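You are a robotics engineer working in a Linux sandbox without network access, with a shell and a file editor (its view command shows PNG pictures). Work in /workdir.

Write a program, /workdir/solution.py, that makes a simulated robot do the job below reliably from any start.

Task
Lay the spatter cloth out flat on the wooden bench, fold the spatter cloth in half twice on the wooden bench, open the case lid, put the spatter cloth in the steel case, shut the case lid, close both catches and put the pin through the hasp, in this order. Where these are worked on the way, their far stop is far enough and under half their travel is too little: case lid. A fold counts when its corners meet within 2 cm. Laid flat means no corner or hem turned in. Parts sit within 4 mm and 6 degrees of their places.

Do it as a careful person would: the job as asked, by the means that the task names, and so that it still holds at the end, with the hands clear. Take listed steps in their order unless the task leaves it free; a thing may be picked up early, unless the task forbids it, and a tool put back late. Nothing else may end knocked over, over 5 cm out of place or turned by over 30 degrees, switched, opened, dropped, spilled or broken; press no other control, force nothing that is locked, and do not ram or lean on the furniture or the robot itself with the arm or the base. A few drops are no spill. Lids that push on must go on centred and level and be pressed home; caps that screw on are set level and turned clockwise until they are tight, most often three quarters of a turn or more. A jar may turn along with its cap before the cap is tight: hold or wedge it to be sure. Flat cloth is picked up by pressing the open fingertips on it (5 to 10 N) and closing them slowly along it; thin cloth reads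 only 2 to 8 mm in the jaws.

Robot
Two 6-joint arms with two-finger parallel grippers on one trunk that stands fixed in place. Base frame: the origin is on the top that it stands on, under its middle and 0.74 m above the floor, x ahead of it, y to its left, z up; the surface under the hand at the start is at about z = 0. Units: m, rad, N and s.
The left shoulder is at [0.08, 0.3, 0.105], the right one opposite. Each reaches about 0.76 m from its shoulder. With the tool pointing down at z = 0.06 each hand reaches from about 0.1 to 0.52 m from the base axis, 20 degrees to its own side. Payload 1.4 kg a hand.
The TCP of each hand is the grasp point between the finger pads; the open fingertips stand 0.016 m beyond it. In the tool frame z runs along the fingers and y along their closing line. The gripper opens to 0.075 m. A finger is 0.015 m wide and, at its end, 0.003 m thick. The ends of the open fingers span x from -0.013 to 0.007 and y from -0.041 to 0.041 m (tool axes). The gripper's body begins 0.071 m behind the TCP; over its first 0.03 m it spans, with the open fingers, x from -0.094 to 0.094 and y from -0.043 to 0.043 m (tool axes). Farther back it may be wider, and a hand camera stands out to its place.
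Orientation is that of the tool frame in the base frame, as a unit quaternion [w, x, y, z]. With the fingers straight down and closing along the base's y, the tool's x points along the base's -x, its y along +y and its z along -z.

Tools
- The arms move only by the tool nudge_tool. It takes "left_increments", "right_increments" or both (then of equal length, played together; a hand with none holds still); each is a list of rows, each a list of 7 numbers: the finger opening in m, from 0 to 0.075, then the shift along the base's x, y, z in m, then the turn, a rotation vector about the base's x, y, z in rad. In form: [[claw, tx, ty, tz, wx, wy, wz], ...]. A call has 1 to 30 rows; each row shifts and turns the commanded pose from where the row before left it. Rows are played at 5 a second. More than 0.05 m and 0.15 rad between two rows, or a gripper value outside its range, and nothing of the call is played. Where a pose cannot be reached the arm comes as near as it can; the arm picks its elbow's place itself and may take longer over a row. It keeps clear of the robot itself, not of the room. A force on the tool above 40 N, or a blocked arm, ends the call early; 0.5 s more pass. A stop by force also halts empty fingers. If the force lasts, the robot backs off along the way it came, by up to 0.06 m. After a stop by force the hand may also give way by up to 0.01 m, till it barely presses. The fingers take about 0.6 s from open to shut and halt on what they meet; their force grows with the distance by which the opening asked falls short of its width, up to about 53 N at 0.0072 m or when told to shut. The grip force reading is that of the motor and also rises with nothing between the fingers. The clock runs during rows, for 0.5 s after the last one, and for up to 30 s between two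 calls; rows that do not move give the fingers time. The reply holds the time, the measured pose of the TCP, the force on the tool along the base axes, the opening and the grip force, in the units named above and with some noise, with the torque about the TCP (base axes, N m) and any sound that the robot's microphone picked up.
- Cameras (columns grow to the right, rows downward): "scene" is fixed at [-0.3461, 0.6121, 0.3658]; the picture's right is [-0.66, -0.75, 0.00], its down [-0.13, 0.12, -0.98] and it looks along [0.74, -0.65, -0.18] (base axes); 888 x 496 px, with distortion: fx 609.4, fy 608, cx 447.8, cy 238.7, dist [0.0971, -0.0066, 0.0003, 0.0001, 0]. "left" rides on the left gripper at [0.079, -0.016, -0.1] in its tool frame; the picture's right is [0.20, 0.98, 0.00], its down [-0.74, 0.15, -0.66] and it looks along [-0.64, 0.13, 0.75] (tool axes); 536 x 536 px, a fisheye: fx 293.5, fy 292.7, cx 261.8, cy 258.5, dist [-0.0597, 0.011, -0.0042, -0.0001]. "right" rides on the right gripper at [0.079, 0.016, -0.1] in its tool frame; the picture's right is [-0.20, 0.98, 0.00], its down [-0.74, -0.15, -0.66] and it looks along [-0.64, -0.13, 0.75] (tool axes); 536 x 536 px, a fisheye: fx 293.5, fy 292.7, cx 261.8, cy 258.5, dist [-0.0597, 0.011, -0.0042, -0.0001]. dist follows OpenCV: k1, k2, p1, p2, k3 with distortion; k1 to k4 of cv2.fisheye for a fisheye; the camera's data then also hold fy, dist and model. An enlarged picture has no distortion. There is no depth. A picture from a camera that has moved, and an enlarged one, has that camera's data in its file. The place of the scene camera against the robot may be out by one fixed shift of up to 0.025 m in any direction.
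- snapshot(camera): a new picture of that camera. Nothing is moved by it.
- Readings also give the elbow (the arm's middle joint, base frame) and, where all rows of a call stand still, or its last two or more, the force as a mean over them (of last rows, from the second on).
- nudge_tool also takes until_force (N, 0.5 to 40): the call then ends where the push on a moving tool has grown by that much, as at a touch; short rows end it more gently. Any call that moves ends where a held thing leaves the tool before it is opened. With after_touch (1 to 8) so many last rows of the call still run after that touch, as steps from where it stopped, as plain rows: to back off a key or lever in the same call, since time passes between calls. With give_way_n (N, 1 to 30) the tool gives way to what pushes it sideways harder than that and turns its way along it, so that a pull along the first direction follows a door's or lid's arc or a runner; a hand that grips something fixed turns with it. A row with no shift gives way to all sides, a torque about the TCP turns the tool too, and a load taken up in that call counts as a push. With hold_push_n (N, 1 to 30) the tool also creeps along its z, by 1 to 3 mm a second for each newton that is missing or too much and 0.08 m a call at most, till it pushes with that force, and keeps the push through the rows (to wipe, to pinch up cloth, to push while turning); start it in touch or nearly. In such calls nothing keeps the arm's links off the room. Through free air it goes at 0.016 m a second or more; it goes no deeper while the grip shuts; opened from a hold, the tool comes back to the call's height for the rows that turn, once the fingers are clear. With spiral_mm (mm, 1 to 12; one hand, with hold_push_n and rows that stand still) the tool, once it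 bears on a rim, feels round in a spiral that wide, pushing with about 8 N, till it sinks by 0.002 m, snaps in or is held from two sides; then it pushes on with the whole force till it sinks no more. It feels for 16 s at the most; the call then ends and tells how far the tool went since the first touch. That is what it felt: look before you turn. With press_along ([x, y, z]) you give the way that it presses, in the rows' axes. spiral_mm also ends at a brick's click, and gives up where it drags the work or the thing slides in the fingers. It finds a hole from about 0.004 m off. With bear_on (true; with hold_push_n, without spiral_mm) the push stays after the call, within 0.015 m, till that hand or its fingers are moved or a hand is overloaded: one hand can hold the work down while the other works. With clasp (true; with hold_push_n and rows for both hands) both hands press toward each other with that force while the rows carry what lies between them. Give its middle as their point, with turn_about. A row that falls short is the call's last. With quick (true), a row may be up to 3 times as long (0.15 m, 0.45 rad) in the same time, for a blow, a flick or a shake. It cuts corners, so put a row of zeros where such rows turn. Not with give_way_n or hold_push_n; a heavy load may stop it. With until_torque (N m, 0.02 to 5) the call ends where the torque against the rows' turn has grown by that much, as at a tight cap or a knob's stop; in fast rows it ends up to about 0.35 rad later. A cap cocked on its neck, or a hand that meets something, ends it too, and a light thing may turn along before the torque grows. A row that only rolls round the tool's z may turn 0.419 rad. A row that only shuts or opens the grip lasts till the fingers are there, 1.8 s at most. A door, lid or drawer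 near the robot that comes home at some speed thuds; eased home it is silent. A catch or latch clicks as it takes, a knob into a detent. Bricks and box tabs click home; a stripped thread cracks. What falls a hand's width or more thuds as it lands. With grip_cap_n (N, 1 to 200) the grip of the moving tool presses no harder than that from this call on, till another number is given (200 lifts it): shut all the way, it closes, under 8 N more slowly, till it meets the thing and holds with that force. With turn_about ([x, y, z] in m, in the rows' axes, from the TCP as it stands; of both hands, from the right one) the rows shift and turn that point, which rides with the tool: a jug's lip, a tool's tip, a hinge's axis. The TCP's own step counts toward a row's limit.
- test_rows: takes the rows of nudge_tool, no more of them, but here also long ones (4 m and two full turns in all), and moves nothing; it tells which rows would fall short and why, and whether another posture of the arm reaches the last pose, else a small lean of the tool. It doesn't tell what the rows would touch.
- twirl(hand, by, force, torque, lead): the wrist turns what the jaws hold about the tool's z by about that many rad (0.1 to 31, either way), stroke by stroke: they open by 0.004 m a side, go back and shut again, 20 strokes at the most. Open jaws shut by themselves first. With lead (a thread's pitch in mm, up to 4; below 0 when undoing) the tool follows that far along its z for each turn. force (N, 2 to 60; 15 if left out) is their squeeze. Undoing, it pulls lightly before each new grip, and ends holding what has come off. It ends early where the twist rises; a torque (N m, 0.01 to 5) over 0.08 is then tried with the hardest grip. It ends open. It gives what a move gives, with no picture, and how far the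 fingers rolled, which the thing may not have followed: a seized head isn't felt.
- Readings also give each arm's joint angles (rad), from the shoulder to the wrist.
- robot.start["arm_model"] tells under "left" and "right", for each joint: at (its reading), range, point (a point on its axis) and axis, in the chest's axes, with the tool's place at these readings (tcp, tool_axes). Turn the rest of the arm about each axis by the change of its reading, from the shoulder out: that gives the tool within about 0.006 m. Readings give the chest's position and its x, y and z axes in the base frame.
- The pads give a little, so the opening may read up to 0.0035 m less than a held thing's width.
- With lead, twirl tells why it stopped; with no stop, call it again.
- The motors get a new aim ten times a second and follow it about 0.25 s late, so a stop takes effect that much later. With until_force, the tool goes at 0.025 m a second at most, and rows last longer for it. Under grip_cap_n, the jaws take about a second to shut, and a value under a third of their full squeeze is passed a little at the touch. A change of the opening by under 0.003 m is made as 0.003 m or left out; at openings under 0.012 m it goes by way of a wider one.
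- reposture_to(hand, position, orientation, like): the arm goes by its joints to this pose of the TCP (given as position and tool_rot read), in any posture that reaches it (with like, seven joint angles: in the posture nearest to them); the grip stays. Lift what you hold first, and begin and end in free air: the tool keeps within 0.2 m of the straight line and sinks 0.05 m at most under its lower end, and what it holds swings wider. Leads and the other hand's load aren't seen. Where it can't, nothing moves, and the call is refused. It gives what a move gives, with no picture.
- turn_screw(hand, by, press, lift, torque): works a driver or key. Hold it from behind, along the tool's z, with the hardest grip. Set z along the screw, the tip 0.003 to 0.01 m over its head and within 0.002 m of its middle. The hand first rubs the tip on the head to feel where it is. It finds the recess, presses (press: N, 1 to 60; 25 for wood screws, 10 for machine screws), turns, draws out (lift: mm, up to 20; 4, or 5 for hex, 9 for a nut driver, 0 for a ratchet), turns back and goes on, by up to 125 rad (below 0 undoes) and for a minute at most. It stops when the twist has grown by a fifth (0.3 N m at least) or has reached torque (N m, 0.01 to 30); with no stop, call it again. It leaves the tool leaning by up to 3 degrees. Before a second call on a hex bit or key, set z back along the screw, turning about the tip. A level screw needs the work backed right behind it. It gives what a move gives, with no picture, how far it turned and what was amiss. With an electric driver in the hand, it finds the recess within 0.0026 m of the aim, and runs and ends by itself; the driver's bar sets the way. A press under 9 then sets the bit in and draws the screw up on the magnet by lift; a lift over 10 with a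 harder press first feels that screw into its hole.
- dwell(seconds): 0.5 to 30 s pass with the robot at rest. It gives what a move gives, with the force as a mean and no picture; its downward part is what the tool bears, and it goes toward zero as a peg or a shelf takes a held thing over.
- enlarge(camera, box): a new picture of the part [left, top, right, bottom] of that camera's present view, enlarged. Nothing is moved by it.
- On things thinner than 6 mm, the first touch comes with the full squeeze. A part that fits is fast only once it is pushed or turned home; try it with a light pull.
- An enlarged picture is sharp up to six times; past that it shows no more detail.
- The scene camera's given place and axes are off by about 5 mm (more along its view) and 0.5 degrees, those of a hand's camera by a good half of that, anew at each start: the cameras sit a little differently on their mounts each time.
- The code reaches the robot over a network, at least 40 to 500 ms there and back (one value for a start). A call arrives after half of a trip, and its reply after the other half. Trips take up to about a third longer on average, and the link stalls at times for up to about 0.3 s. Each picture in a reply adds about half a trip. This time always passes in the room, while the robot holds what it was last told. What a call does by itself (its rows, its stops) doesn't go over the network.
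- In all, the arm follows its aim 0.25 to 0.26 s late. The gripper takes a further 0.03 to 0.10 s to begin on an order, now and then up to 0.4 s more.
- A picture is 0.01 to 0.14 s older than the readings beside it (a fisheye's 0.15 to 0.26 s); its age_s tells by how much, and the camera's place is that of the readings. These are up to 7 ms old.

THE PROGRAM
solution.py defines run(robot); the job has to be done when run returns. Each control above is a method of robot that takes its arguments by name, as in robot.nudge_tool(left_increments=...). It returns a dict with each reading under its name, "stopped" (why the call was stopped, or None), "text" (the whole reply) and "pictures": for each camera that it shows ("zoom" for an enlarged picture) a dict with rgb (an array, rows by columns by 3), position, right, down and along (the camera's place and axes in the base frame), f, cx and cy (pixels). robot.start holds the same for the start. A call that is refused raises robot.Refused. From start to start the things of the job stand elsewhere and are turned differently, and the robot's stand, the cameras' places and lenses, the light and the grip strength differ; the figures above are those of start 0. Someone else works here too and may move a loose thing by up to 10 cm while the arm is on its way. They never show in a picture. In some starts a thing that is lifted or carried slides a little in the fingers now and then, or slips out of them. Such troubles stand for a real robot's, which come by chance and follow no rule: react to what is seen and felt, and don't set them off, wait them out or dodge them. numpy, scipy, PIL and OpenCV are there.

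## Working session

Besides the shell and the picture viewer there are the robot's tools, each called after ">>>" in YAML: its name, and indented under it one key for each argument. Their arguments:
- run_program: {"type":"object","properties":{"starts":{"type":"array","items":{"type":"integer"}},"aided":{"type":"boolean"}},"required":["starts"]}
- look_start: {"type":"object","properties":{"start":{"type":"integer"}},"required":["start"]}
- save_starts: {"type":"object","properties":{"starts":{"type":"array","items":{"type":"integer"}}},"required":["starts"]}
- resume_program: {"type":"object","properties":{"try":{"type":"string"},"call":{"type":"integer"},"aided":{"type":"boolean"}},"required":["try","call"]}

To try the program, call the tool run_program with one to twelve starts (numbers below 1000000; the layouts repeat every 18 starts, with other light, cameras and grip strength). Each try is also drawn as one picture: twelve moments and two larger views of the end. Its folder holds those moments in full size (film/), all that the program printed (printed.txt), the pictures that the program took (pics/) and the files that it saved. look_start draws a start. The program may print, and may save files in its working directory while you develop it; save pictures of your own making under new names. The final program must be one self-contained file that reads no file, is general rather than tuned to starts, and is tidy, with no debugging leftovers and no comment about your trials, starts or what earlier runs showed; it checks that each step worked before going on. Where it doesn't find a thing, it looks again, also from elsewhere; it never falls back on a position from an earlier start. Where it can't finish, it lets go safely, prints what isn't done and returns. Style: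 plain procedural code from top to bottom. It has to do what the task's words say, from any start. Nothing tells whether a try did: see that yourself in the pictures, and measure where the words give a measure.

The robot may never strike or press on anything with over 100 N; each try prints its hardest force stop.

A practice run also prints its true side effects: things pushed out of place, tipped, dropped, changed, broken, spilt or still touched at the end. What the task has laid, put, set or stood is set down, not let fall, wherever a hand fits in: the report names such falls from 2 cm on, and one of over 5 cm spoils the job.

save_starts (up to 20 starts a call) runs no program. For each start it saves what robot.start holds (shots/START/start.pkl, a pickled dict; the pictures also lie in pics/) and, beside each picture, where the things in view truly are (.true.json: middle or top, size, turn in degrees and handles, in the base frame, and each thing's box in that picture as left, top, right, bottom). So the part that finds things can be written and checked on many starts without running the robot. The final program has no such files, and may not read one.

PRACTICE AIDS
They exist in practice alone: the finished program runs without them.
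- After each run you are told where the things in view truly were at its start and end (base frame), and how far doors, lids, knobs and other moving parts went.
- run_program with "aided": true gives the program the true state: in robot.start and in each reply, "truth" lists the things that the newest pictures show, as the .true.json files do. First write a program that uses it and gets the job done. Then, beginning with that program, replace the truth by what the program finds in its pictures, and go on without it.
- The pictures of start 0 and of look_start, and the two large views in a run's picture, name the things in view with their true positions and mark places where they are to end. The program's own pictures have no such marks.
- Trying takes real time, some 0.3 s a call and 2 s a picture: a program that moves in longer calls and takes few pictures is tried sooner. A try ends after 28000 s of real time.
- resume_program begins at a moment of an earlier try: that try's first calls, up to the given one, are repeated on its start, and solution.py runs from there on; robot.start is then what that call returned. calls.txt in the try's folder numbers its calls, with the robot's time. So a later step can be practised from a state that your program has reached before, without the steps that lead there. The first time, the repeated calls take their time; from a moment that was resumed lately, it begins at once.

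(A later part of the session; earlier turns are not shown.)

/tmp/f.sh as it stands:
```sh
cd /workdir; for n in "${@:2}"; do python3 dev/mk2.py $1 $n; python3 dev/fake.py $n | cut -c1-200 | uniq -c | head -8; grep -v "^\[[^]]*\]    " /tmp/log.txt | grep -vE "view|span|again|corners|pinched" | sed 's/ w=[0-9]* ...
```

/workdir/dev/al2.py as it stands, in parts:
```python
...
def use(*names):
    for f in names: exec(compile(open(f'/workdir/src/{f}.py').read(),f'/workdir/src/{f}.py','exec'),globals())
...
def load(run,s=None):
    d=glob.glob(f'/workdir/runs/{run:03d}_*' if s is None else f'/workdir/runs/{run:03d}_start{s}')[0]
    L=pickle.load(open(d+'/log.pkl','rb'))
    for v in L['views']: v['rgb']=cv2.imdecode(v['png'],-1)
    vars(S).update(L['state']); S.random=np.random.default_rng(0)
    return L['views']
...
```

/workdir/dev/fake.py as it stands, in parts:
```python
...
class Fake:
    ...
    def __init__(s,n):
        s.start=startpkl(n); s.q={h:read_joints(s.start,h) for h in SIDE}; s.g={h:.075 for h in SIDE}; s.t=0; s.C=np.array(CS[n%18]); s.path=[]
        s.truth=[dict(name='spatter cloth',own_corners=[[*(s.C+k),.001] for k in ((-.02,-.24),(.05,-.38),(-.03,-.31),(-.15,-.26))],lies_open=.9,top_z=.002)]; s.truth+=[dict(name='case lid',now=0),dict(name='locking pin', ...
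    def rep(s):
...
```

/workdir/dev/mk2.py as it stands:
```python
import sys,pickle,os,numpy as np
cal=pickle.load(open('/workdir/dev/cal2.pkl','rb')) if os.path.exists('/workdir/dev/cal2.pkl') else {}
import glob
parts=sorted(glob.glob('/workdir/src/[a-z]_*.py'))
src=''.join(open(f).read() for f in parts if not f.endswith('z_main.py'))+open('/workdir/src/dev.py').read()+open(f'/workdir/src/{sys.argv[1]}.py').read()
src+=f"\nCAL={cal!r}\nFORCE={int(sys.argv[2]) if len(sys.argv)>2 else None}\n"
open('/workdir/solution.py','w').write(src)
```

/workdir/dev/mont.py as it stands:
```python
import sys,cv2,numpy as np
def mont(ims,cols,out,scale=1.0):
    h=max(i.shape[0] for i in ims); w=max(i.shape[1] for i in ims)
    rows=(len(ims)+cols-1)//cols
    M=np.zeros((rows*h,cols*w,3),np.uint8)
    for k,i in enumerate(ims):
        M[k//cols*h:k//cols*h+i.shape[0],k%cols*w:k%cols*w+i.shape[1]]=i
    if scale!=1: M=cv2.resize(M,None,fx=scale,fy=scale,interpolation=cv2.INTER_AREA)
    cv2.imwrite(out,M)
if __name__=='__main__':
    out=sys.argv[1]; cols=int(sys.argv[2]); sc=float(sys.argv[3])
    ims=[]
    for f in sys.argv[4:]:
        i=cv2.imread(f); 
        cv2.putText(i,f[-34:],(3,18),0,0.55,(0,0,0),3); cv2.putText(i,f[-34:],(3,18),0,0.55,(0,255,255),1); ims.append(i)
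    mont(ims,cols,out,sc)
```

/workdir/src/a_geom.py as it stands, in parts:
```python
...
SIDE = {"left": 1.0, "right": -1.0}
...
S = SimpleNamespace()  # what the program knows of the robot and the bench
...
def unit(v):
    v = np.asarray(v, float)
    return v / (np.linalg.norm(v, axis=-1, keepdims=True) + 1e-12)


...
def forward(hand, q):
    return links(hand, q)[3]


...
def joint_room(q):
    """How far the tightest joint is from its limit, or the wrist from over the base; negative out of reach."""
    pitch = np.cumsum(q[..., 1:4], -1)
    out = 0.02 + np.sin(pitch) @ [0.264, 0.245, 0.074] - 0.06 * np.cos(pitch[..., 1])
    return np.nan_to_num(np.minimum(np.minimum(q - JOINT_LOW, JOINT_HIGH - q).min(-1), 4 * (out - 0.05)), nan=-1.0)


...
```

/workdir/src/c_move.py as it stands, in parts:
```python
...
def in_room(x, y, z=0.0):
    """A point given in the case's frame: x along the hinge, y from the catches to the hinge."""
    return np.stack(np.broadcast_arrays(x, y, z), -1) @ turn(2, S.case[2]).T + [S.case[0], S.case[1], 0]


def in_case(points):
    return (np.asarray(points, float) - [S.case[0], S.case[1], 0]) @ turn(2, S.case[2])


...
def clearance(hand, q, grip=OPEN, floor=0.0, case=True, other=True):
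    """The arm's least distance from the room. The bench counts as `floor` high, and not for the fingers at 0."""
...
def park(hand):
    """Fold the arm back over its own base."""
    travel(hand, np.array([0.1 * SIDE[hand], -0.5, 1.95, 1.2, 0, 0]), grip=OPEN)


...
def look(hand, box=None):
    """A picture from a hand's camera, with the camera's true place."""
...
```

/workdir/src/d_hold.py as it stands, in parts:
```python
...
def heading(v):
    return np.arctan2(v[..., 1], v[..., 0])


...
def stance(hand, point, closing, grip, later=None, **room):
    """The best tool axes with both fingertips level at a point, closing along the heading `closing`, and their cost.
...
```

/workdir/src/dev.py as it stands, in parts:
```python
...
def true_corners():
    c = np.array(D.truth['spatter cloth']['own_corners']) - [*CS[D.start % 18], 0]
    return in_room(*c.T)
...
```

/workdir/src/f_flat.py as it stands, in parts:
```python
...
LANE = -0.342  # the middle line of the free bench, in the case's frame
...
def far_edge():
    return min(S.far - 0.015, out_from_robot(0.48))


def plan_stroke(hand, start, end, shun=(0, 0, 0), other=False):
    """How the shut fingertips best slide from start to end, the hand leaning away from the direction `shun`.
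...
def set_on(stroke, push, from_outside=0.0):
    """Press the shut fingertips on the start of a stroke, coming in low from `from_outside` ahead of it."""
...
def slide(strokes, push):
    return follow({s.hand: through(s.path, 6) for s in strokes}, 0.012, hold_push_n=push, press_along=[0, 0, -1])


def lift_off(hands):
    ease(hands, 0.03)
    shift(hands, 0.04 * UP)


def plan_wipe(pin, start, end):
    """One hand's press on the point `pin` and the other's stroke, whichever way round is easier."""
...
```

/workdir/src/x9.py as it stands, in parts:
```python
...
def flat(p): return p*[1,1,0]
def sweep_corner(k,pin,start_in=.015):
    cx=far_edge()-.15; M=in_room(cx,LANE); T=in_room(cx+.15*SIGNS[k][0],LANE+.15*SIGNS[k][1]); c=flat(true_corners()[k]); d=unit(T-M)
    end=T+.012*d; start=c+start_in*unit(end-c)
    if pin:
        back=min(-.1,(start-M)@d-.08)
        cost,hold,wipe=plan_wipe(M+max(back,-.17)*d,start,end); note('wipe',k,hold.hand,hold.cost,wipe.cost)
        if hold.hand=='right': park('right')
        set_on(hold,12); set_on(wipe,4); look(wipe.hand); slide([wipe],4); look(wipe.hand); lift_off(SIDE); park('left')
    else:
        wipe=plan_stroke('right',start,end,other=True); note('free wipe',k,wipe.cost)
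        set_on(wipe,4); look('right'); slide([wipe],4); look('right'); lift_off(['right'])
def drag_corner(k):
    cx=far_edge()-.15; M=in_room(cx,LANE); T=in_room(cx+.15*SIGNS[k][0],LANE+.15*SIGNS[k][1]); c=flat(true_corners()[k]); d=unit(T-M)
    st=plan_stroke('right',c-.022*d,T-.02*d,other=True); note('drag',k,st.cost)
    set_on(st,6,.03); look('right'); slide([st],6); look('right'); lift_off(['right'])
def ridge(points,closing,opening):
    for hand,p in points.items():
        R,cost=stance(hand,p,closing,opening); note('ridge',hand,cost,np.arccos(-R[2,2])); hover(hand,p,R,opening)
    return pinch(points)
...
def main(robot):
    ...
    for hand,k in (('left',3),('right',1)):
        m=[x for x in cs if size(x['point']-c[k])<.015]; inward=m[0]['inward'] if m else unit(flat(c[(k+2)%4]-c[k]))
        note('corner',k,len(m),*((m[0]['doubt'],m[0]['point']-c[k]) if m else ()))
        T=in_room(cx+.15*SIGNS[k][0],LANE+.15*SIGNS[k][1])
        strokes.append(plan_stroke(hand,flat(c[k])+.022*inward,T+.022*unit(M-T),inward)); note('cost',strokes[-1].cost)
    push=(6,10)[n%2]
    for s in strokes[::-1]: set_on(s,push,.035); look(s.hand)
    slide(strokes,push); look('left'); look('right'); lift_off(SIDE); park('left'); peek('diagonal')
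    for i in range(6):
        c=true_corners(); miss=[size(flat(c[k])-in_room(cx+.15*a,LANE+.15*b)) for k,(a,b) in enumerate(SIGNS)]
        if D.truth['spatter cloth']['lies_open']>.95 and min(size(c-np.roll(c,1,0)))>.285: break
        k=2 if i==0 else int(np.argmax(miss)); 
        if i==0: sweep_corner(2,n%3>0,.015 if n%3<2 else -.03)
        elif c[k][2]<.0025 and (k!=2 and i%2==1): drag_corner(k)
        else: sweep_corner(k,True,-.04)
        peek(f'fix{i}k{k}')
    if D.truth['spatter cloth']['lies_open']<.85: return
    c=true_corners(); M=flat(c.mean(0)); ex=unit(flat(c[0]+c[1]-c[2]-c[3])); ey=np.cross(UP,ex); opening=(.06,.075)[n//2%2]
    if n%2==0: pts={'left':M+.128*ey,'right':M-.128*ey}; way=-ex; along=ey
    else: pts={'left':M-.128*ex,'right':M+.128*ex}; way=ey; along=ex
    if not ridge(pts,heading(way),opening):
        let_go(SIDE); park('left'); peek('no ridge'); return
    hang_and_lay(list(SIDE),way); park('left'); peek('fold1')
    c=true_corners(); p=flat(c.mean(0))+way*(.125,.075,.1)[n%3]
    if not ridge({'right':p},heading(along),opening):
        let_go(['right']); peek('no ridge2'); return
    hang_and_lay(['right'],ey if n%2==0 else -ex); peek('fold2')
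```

```bash
cd /workdir; cat > /tmp/t.py <<'E'
exec(open('/workdir/dev/al2.py').read()); use('b_calib','c_move','d_hold','e_see','f_flat')
def note(*a): pass
load(16,2); S.grip={h:0 for h in SIDE}; S.errors={h:np.zeros(17) for h in SIDE}
for C in ((.32,.195),(.32,.095),(.37,.145),(.42,.045)):
    S.case=np.r_[C,0]; cx=far_edge()-.15; M=in_room(cx,LANE)
    T=in_room(cx-.15,LANE-.15); d=unit(T-M)
    for e in (-.02,0,.012):
      for st in (-.03,.1):
        w=plan_stroke('right',M+st*d,T+e*d); q=w.path
        print(C,e,st,round(w.cost,1),joint_room(q).round(2),clearance('right',q,0,other=False).round(3),'tilt',np.arccos(-forward('right',q)[1][:,2,2]).round(2), q[-1].round(2))
E
python3 /tmp/t.py
```

```text
(0.32, 0.195) -0.02 -0.03 0.2 [0.52 0.56 0.54 0.42] [0.044 0.044 0.043 0.012] tilt [0.08 0.13 0.22 0.31] [ 0.34 -0.28  2.56  1.08  0.22  0.7 ]
(0.32, 0.195) -0.02 0.1 0.2 [0.37 0.45 0.48 0.41] [0.026 0.032 0.031 0.013] tilt [0.42 0.35 0.31 0.31] [ 0.35 -0.3   2.57  1.08  0.23  0.72]
(0.32, 0.195) 0 -0.03 1.4 [0.55 0.5  0.45 0.41] [0.043 0.037 0.029 0.005] tilt [0.35 0.39 0.46 0.56] [0.37 0.05 2.48 1.13 0.23 0.49]
(0.32, 0.195) 0 0.1 2.1 [0.32 0.38 0.41 0.42] [0.025 0.026 0.025 0.003] tilt [0.49 0.46 0.43 0.41] [ 0.29 -0.1   2.53  1.12 -0.06 -0.61]
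(0.32, 0.195) 0.012 -0.03 12.1 [0.48 0.45 0.41 0.39] [ 0.037  0.032  0.024 -0.003] tilt [0.21 0.3  0.43 0.56] [ 0.2   0.07  2.49  1.15 -0.06 -0.62]
(0.32, 0.195) 0.012 0.1 11.0 [0.48 0.46 0.44 0.41] [ 0.032  0.029  0.011 -0.003] tilt [0.73 0.63 0.54 0.49] [ 0.34 -0.14  2.57  1.12  0.28  0.62]
(0.32, 0.095) -0.02 -0.03 0.2 [0.31 0.41 0.36 0.35] [0.05  0.049 0.022 0.014] tilt [0.15 0.05 0.06 0.16] [-0.35 -0.4   2.61  1.09  0.03 -1.4 ]
(0.32, 0.095) -0.02 0.1 0.1 [0.4  0.34 0.31 0.31] [0.015 0.012 0.013 0.012] tilt [0.25 0.27 0.3  0.33] [-0.57 -0.58  2.66  0.96  0.32  0.74]
(0.32, 0.095) 0 -0.03 0.6 [0.77 0.57 0.39 0.34] [0.029 0.028 0.022 0.009] tilt [0.68 0.69 0.69 0.69] [-0.25 -0.37  2.65  1.05  0.67  1.21]
(0.32, 0.095) 0 0.1 0.4 [0.48 0.47 0.4  0.36] [0.017 0.021 0.014 0.01 ] tilt [0.51 0.45 0.4  0.35] [-0.16 -0.3   2.65  1.04  0.24 -1.13]
(0.32, 0.095) 0.012 -0.03 2.3 [0.13 0.39 0.31 0.34] [0.029 0.025 0.002 0.002] tilt [0.35 0.39 0.44 0.49] [-0.07 -0.23  2.68  1.07  0.32 -1.3 ]
(0.32, 0.095) 0.012 0.1 2.3 [0.38 0.41 0.4  0.42] [0.02  0.011 0.006 0.002] tilt [0.58 0.61 0.64 0.68] [-0.01  0.02  2.62  1.11  0.35 -1.34]
(0.37, 0.145) -0.02 -0.03 0.1 [0.53 0.64 0.62 0.39] [0.05  0.052 0.045 0.012] tilt [0.19 0.22 0.26 0.31] [-0.13 -0.46  2.59  0.94  0.3   1.  ]
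(0.37, 0.145) -0.02 0.1 0.1 [0.59 0.64 0.54 0.43] [0.036 0.027 0.02  0.012] tilt [0.12 0.06 0.16 0.29] [-0.08 -0.39  2.57  0.92  0.28  0.69]
(0.37, 0.145) 0 -0.03 0.1 [0.15 0.27 0.48 0.35] [0.055 0.049 0.042 0.011] tilt [0.19 0.06 0.13 0.27] [ 0.34 -0.37  2.65  1.02  0.22 -1.21]
(0.37, 0.145) 0 0.1 0.1 [0.26 0.4  0.35 0.34] [0.048 0.04  0.022 0.011] tilt [0.08 0.05 0.13 0.23] [ 0.27 -0.4   2.65  1.04  0.17 -1.32]
(0.37, 0.145) 0.012 -0.03 1.7 [0.52 0.56 0.47 0.44] [0.004 0.006 0.006 0.003] tilt [0.58 0.56 0.56 0.58] [ 0.51 -0.04  2.61  1.03  0.36 -0.94]
(0.37, 0.145) 0.012 0.1 1.6 [0.4  0.39 0.38 0.4 ] [0.032 0.029 0.021 0.003] tilt [0.29 0.35 0.43 0.51] [ 0.49 -0.14  2.64  1.04  0.33 -1.09]
(0.42, 0.045) -0.02 -0.03 0.2 [0.14 0.19 0.25 0.26] [0.04  0.042 0.044 0.024] tilt [0.19 0.12 0.1  0.15] [-0.45 -0.17  2.45  0.99  0.09 -1.79]
(0.42, 0.045) -0.02 0.1 0.1 [0.68 0.71 0.66 0.62] [0.048 0.033 0.021 0.011] tilt [0.08 0.14 0.22 0.29] [-0.59 -0.18  2.43  0.77  0.27  0.29]
(0.42, 0.045) 0 -0.03 0.2 [0.17 0.31 0.5  0.48] [0.049 0.044 0.037 0.01 ] tilt [0.05 0.09 0.22 0.35] [-0.3  -0.2   2.57  0.83  0.34 -1.4 ]
(0.42, 0.045) 0 0.1 0.3 [0.17 0.32 0.34 0.28] [0.048 0.04  0.031 0.011] tilt [0.   0.16 0.33 0.48] [-0.17 -0.41  2.77  0.67  0.47 -1.36]
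(0.42, 0.045) 0.012 -0.03 2.3 [0.36 0.21 0.15 0.14] [0.008 0.009 0.009 0.003] tilt [0.81 0.8  0.8  0.8 ] [-0.63 -0.92  2.91  0.51  0.51  0.83]
(0.42, 0.045) 0.012 0.1 1.7 [0.1  0.21 0.32 0.17] [0.035 0.032 0.024 0.003] tilt [0.37 0.33 0.4  0.54] [-0.2  -0.56  2.88  0.65  0.51 -1.64]
```

```bash
cd /workdir; python3 - <<'E'
p='src/x9.py'; s=open(p).read()
a=s.index('    end=T+.012*d'); b=s.index('def drag_corner')
s=s[:a]+'''    for e in (.012,0,-.01,-.02):
        end=T+e*d
        if plan_stroke('right',end-.03*d,end).cost<.7: break
    start=c+start_in*unit(end-c); plan=None
    if pin:
        along=(start-M)@d
        for back in (along-.16,along-.11,along-.07):
            if back<-.17: continue
            new=plan_wipe(M+back*d,start,end)
            if plan is None or new[0]<plan[0]: plan=new
            if plan[0]<1.2: break
    if plan and plan[0]<3:
        cost,hold,wipe=plan; note('wipe',k,hold.hand,hold.cost,wipe.cost,in_case(hold.start),in_case(start),in_case(end))
        if hold.hand=='left': park('right')
        set_on(hold,12); set_on(wipe,4); look(wipe.hand); slide([wipe],4); look(wipe.hand); lift_off(SIDE); park('left')
    else:
        wipe=plan_stroke('right',start,end,other=True); note('free wipe',k,wipe.cost,in_case(start),in_case(end))
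        set_on(wipe,4); look('right'); slide([wipe],4); look('right'); lift_off(['right'])
'''+s[b:]
s=s.replace("    if n%2==0: pts=","    if n%2==0 or D.start in (7,17,3): n=n//2*2; pts=")
s=s.replace("    c=true_corners(); M=flat(c.mean(0));","    park('right'); c=true_corners(); M=flat(c.mean(0));")
open(p,'w').write(s)
E
sed -i 's/for i in range(6):/for i in range(5):/' src/x9.py; sed -i 's/for k in ((-.02,-.24),(.05,-.38),(-.03,-.31),(-.15,-.26))/for k in ((.0,-.24),(.08,-.47),(-.09,-.39),(-.19,-.2))/' dev/fake.py
bash /tmp/f.sh x9 7 17 2>&1 | grep -vE "STATE|carry" | cut -c1-130
```

```text
      1 LIMIT left [-0.9829  1.1402  0.3352  1.0171 -0.1846 -0.6635] [ 0.4054 -0.2113  0.0842]
      1 LIMIT left [-0.9568  1.0388  0.3894  1.0229 -0.1752 -0.6405] [ 0.4132 -0.1957  0.1238]
[7 t=17] corner 3 0
[7 t=17] cost -0.115
[7 t=17] corner 1 0
[7 t=17] cost 0.01086
[33 t=62] wipe 2 left 0.6405 0.5394 [-0.0163,-0.2665,0.0] [-0.0651,-0.3733,0.0] [-0.2418,-0.492,0.0]
[55 t=109] wipe 2 left 0.5821 0.6883 [-0.0376,-0.2878,0.0] [-0.0568,-0.3677,0.0] [-0.2418,-0.492,0.0]
[78 t=159] wipe 2 left 0.5101 0.6872 [-0.0094,-0.2596,0.0] [-0.0568,-0.3677,0.0] [-0.2418,-0.492,0.0]
[101 t=207] wipe 2 left 0.1443 1.015 [-0.0376,-0.2878,0.0] [-0.0568,-0.3677,0.0] [-0.2418,-0.492,0.0]
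[124 t=255] wipe 2 left 0.9059 0.2738 [-0.0094,-0.2596,0.0] [-0.0568,-0.3677,0.0] [-0.2418,-0.492,0.0]
[147 t=299] ridge left 403.1 0.6
[148 t=304] ridge right 0.06427 0.05
[173 t=349] ridge right 0.004976 0
[6 t=8] corner 3 0
[6 t=8] cost -0.01353
[6 t=8] corner 1 0
[6 t=8] cost -0.004209
[31 t=48] wipe 2 left -0.2311 0.4833 [0.0428,-0.2542,0.0] [-0.0685,-0.3691,0.0] [-0.1879,-0.4849,0.0]
[54 t=90] wipe 2 left -0.2174 0.3459 [0.0499,-0.2471,0.0] [-0.0613,-0.3622,0.0] [-0.1879,-0.4849,0.0]
[76 t=129] wipe 2 left -0.1974 0.3671 [0.0499,-0.2471,0.0] [-0.0613,-0.3622,0.0] [-0.1879,-0.4849,0.0]
[99 t=178] wipe 2 left -0.1739 0.6211 [0.0499,-0.2471,0.0] [-0.0613,-0.3622,0.0] [-0.1879,-0.4849,0.0]
[121 t=223] wipe 2 left -0.227 0.3832 [0.0499,-0.2471,0.0] [-0.0613,-0.3622,0.0] [-0.1879,-0.4849,0.0]
[144 t=267] ridge left 0.02273 0
[145 t=271] ridge right 0.09162 0.25
[169 t=311] ridge right 0.03465 0
```

```bash
cd /workdir; python3 - <<'E'
p='src/x9.py'; s=open(p).read()
a=s.index('    if n%2==0 or D.start'); b=s.index('    if not ridge(pts')
s=s[:a]+'''    options=[({'left':M+.128*ey,'right':M-.128*ey},-ex,ey),({'left':M-.128*ex,'right':M+.128*ex},ey,ex)]
    costs=[max(stance(h,p,heading(o[1]),opening,other=False)[1] for h,p in o[0].items()) for o in options]; note('fold costs',costs)
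    v=n%2 if costs[n%2]<1.5 else int(np.argmin(costs)); pts,way,along=options[v]
    if costs[v]>4: return
'''+s[b:]
s=s.replace("ey if n%2==0 else -ex","ey if v==0 else -ex")
open(p,'w').write(s)
E
bash /tmp/f.sh x9 3 2>&1 | grep -vE "STATE|carry" | cut -c1-130 | tail -6
```

```text
[93 t=180] wipe 2 left 0.2551 0.5508 [0.0499,-0.2471,0.0] [-0.0613,-0.3621,0.0] [-0.195,-0.492,0.0]
[115 t=223] wipe 2 left -0.04976 0.2583 [0.0499,-0.2471,0.0] [-0.0613,-0.3621,0.0] [-0.195,-0.492,0.0]
[139 t=276] fold costs [9.3934,0.5879]
[139 t=276] ridge left 38.67 0.75
[140 t=280] ridge right 0.5072 0.7
[164 t=321] ridge right 0.2113 0.4
```

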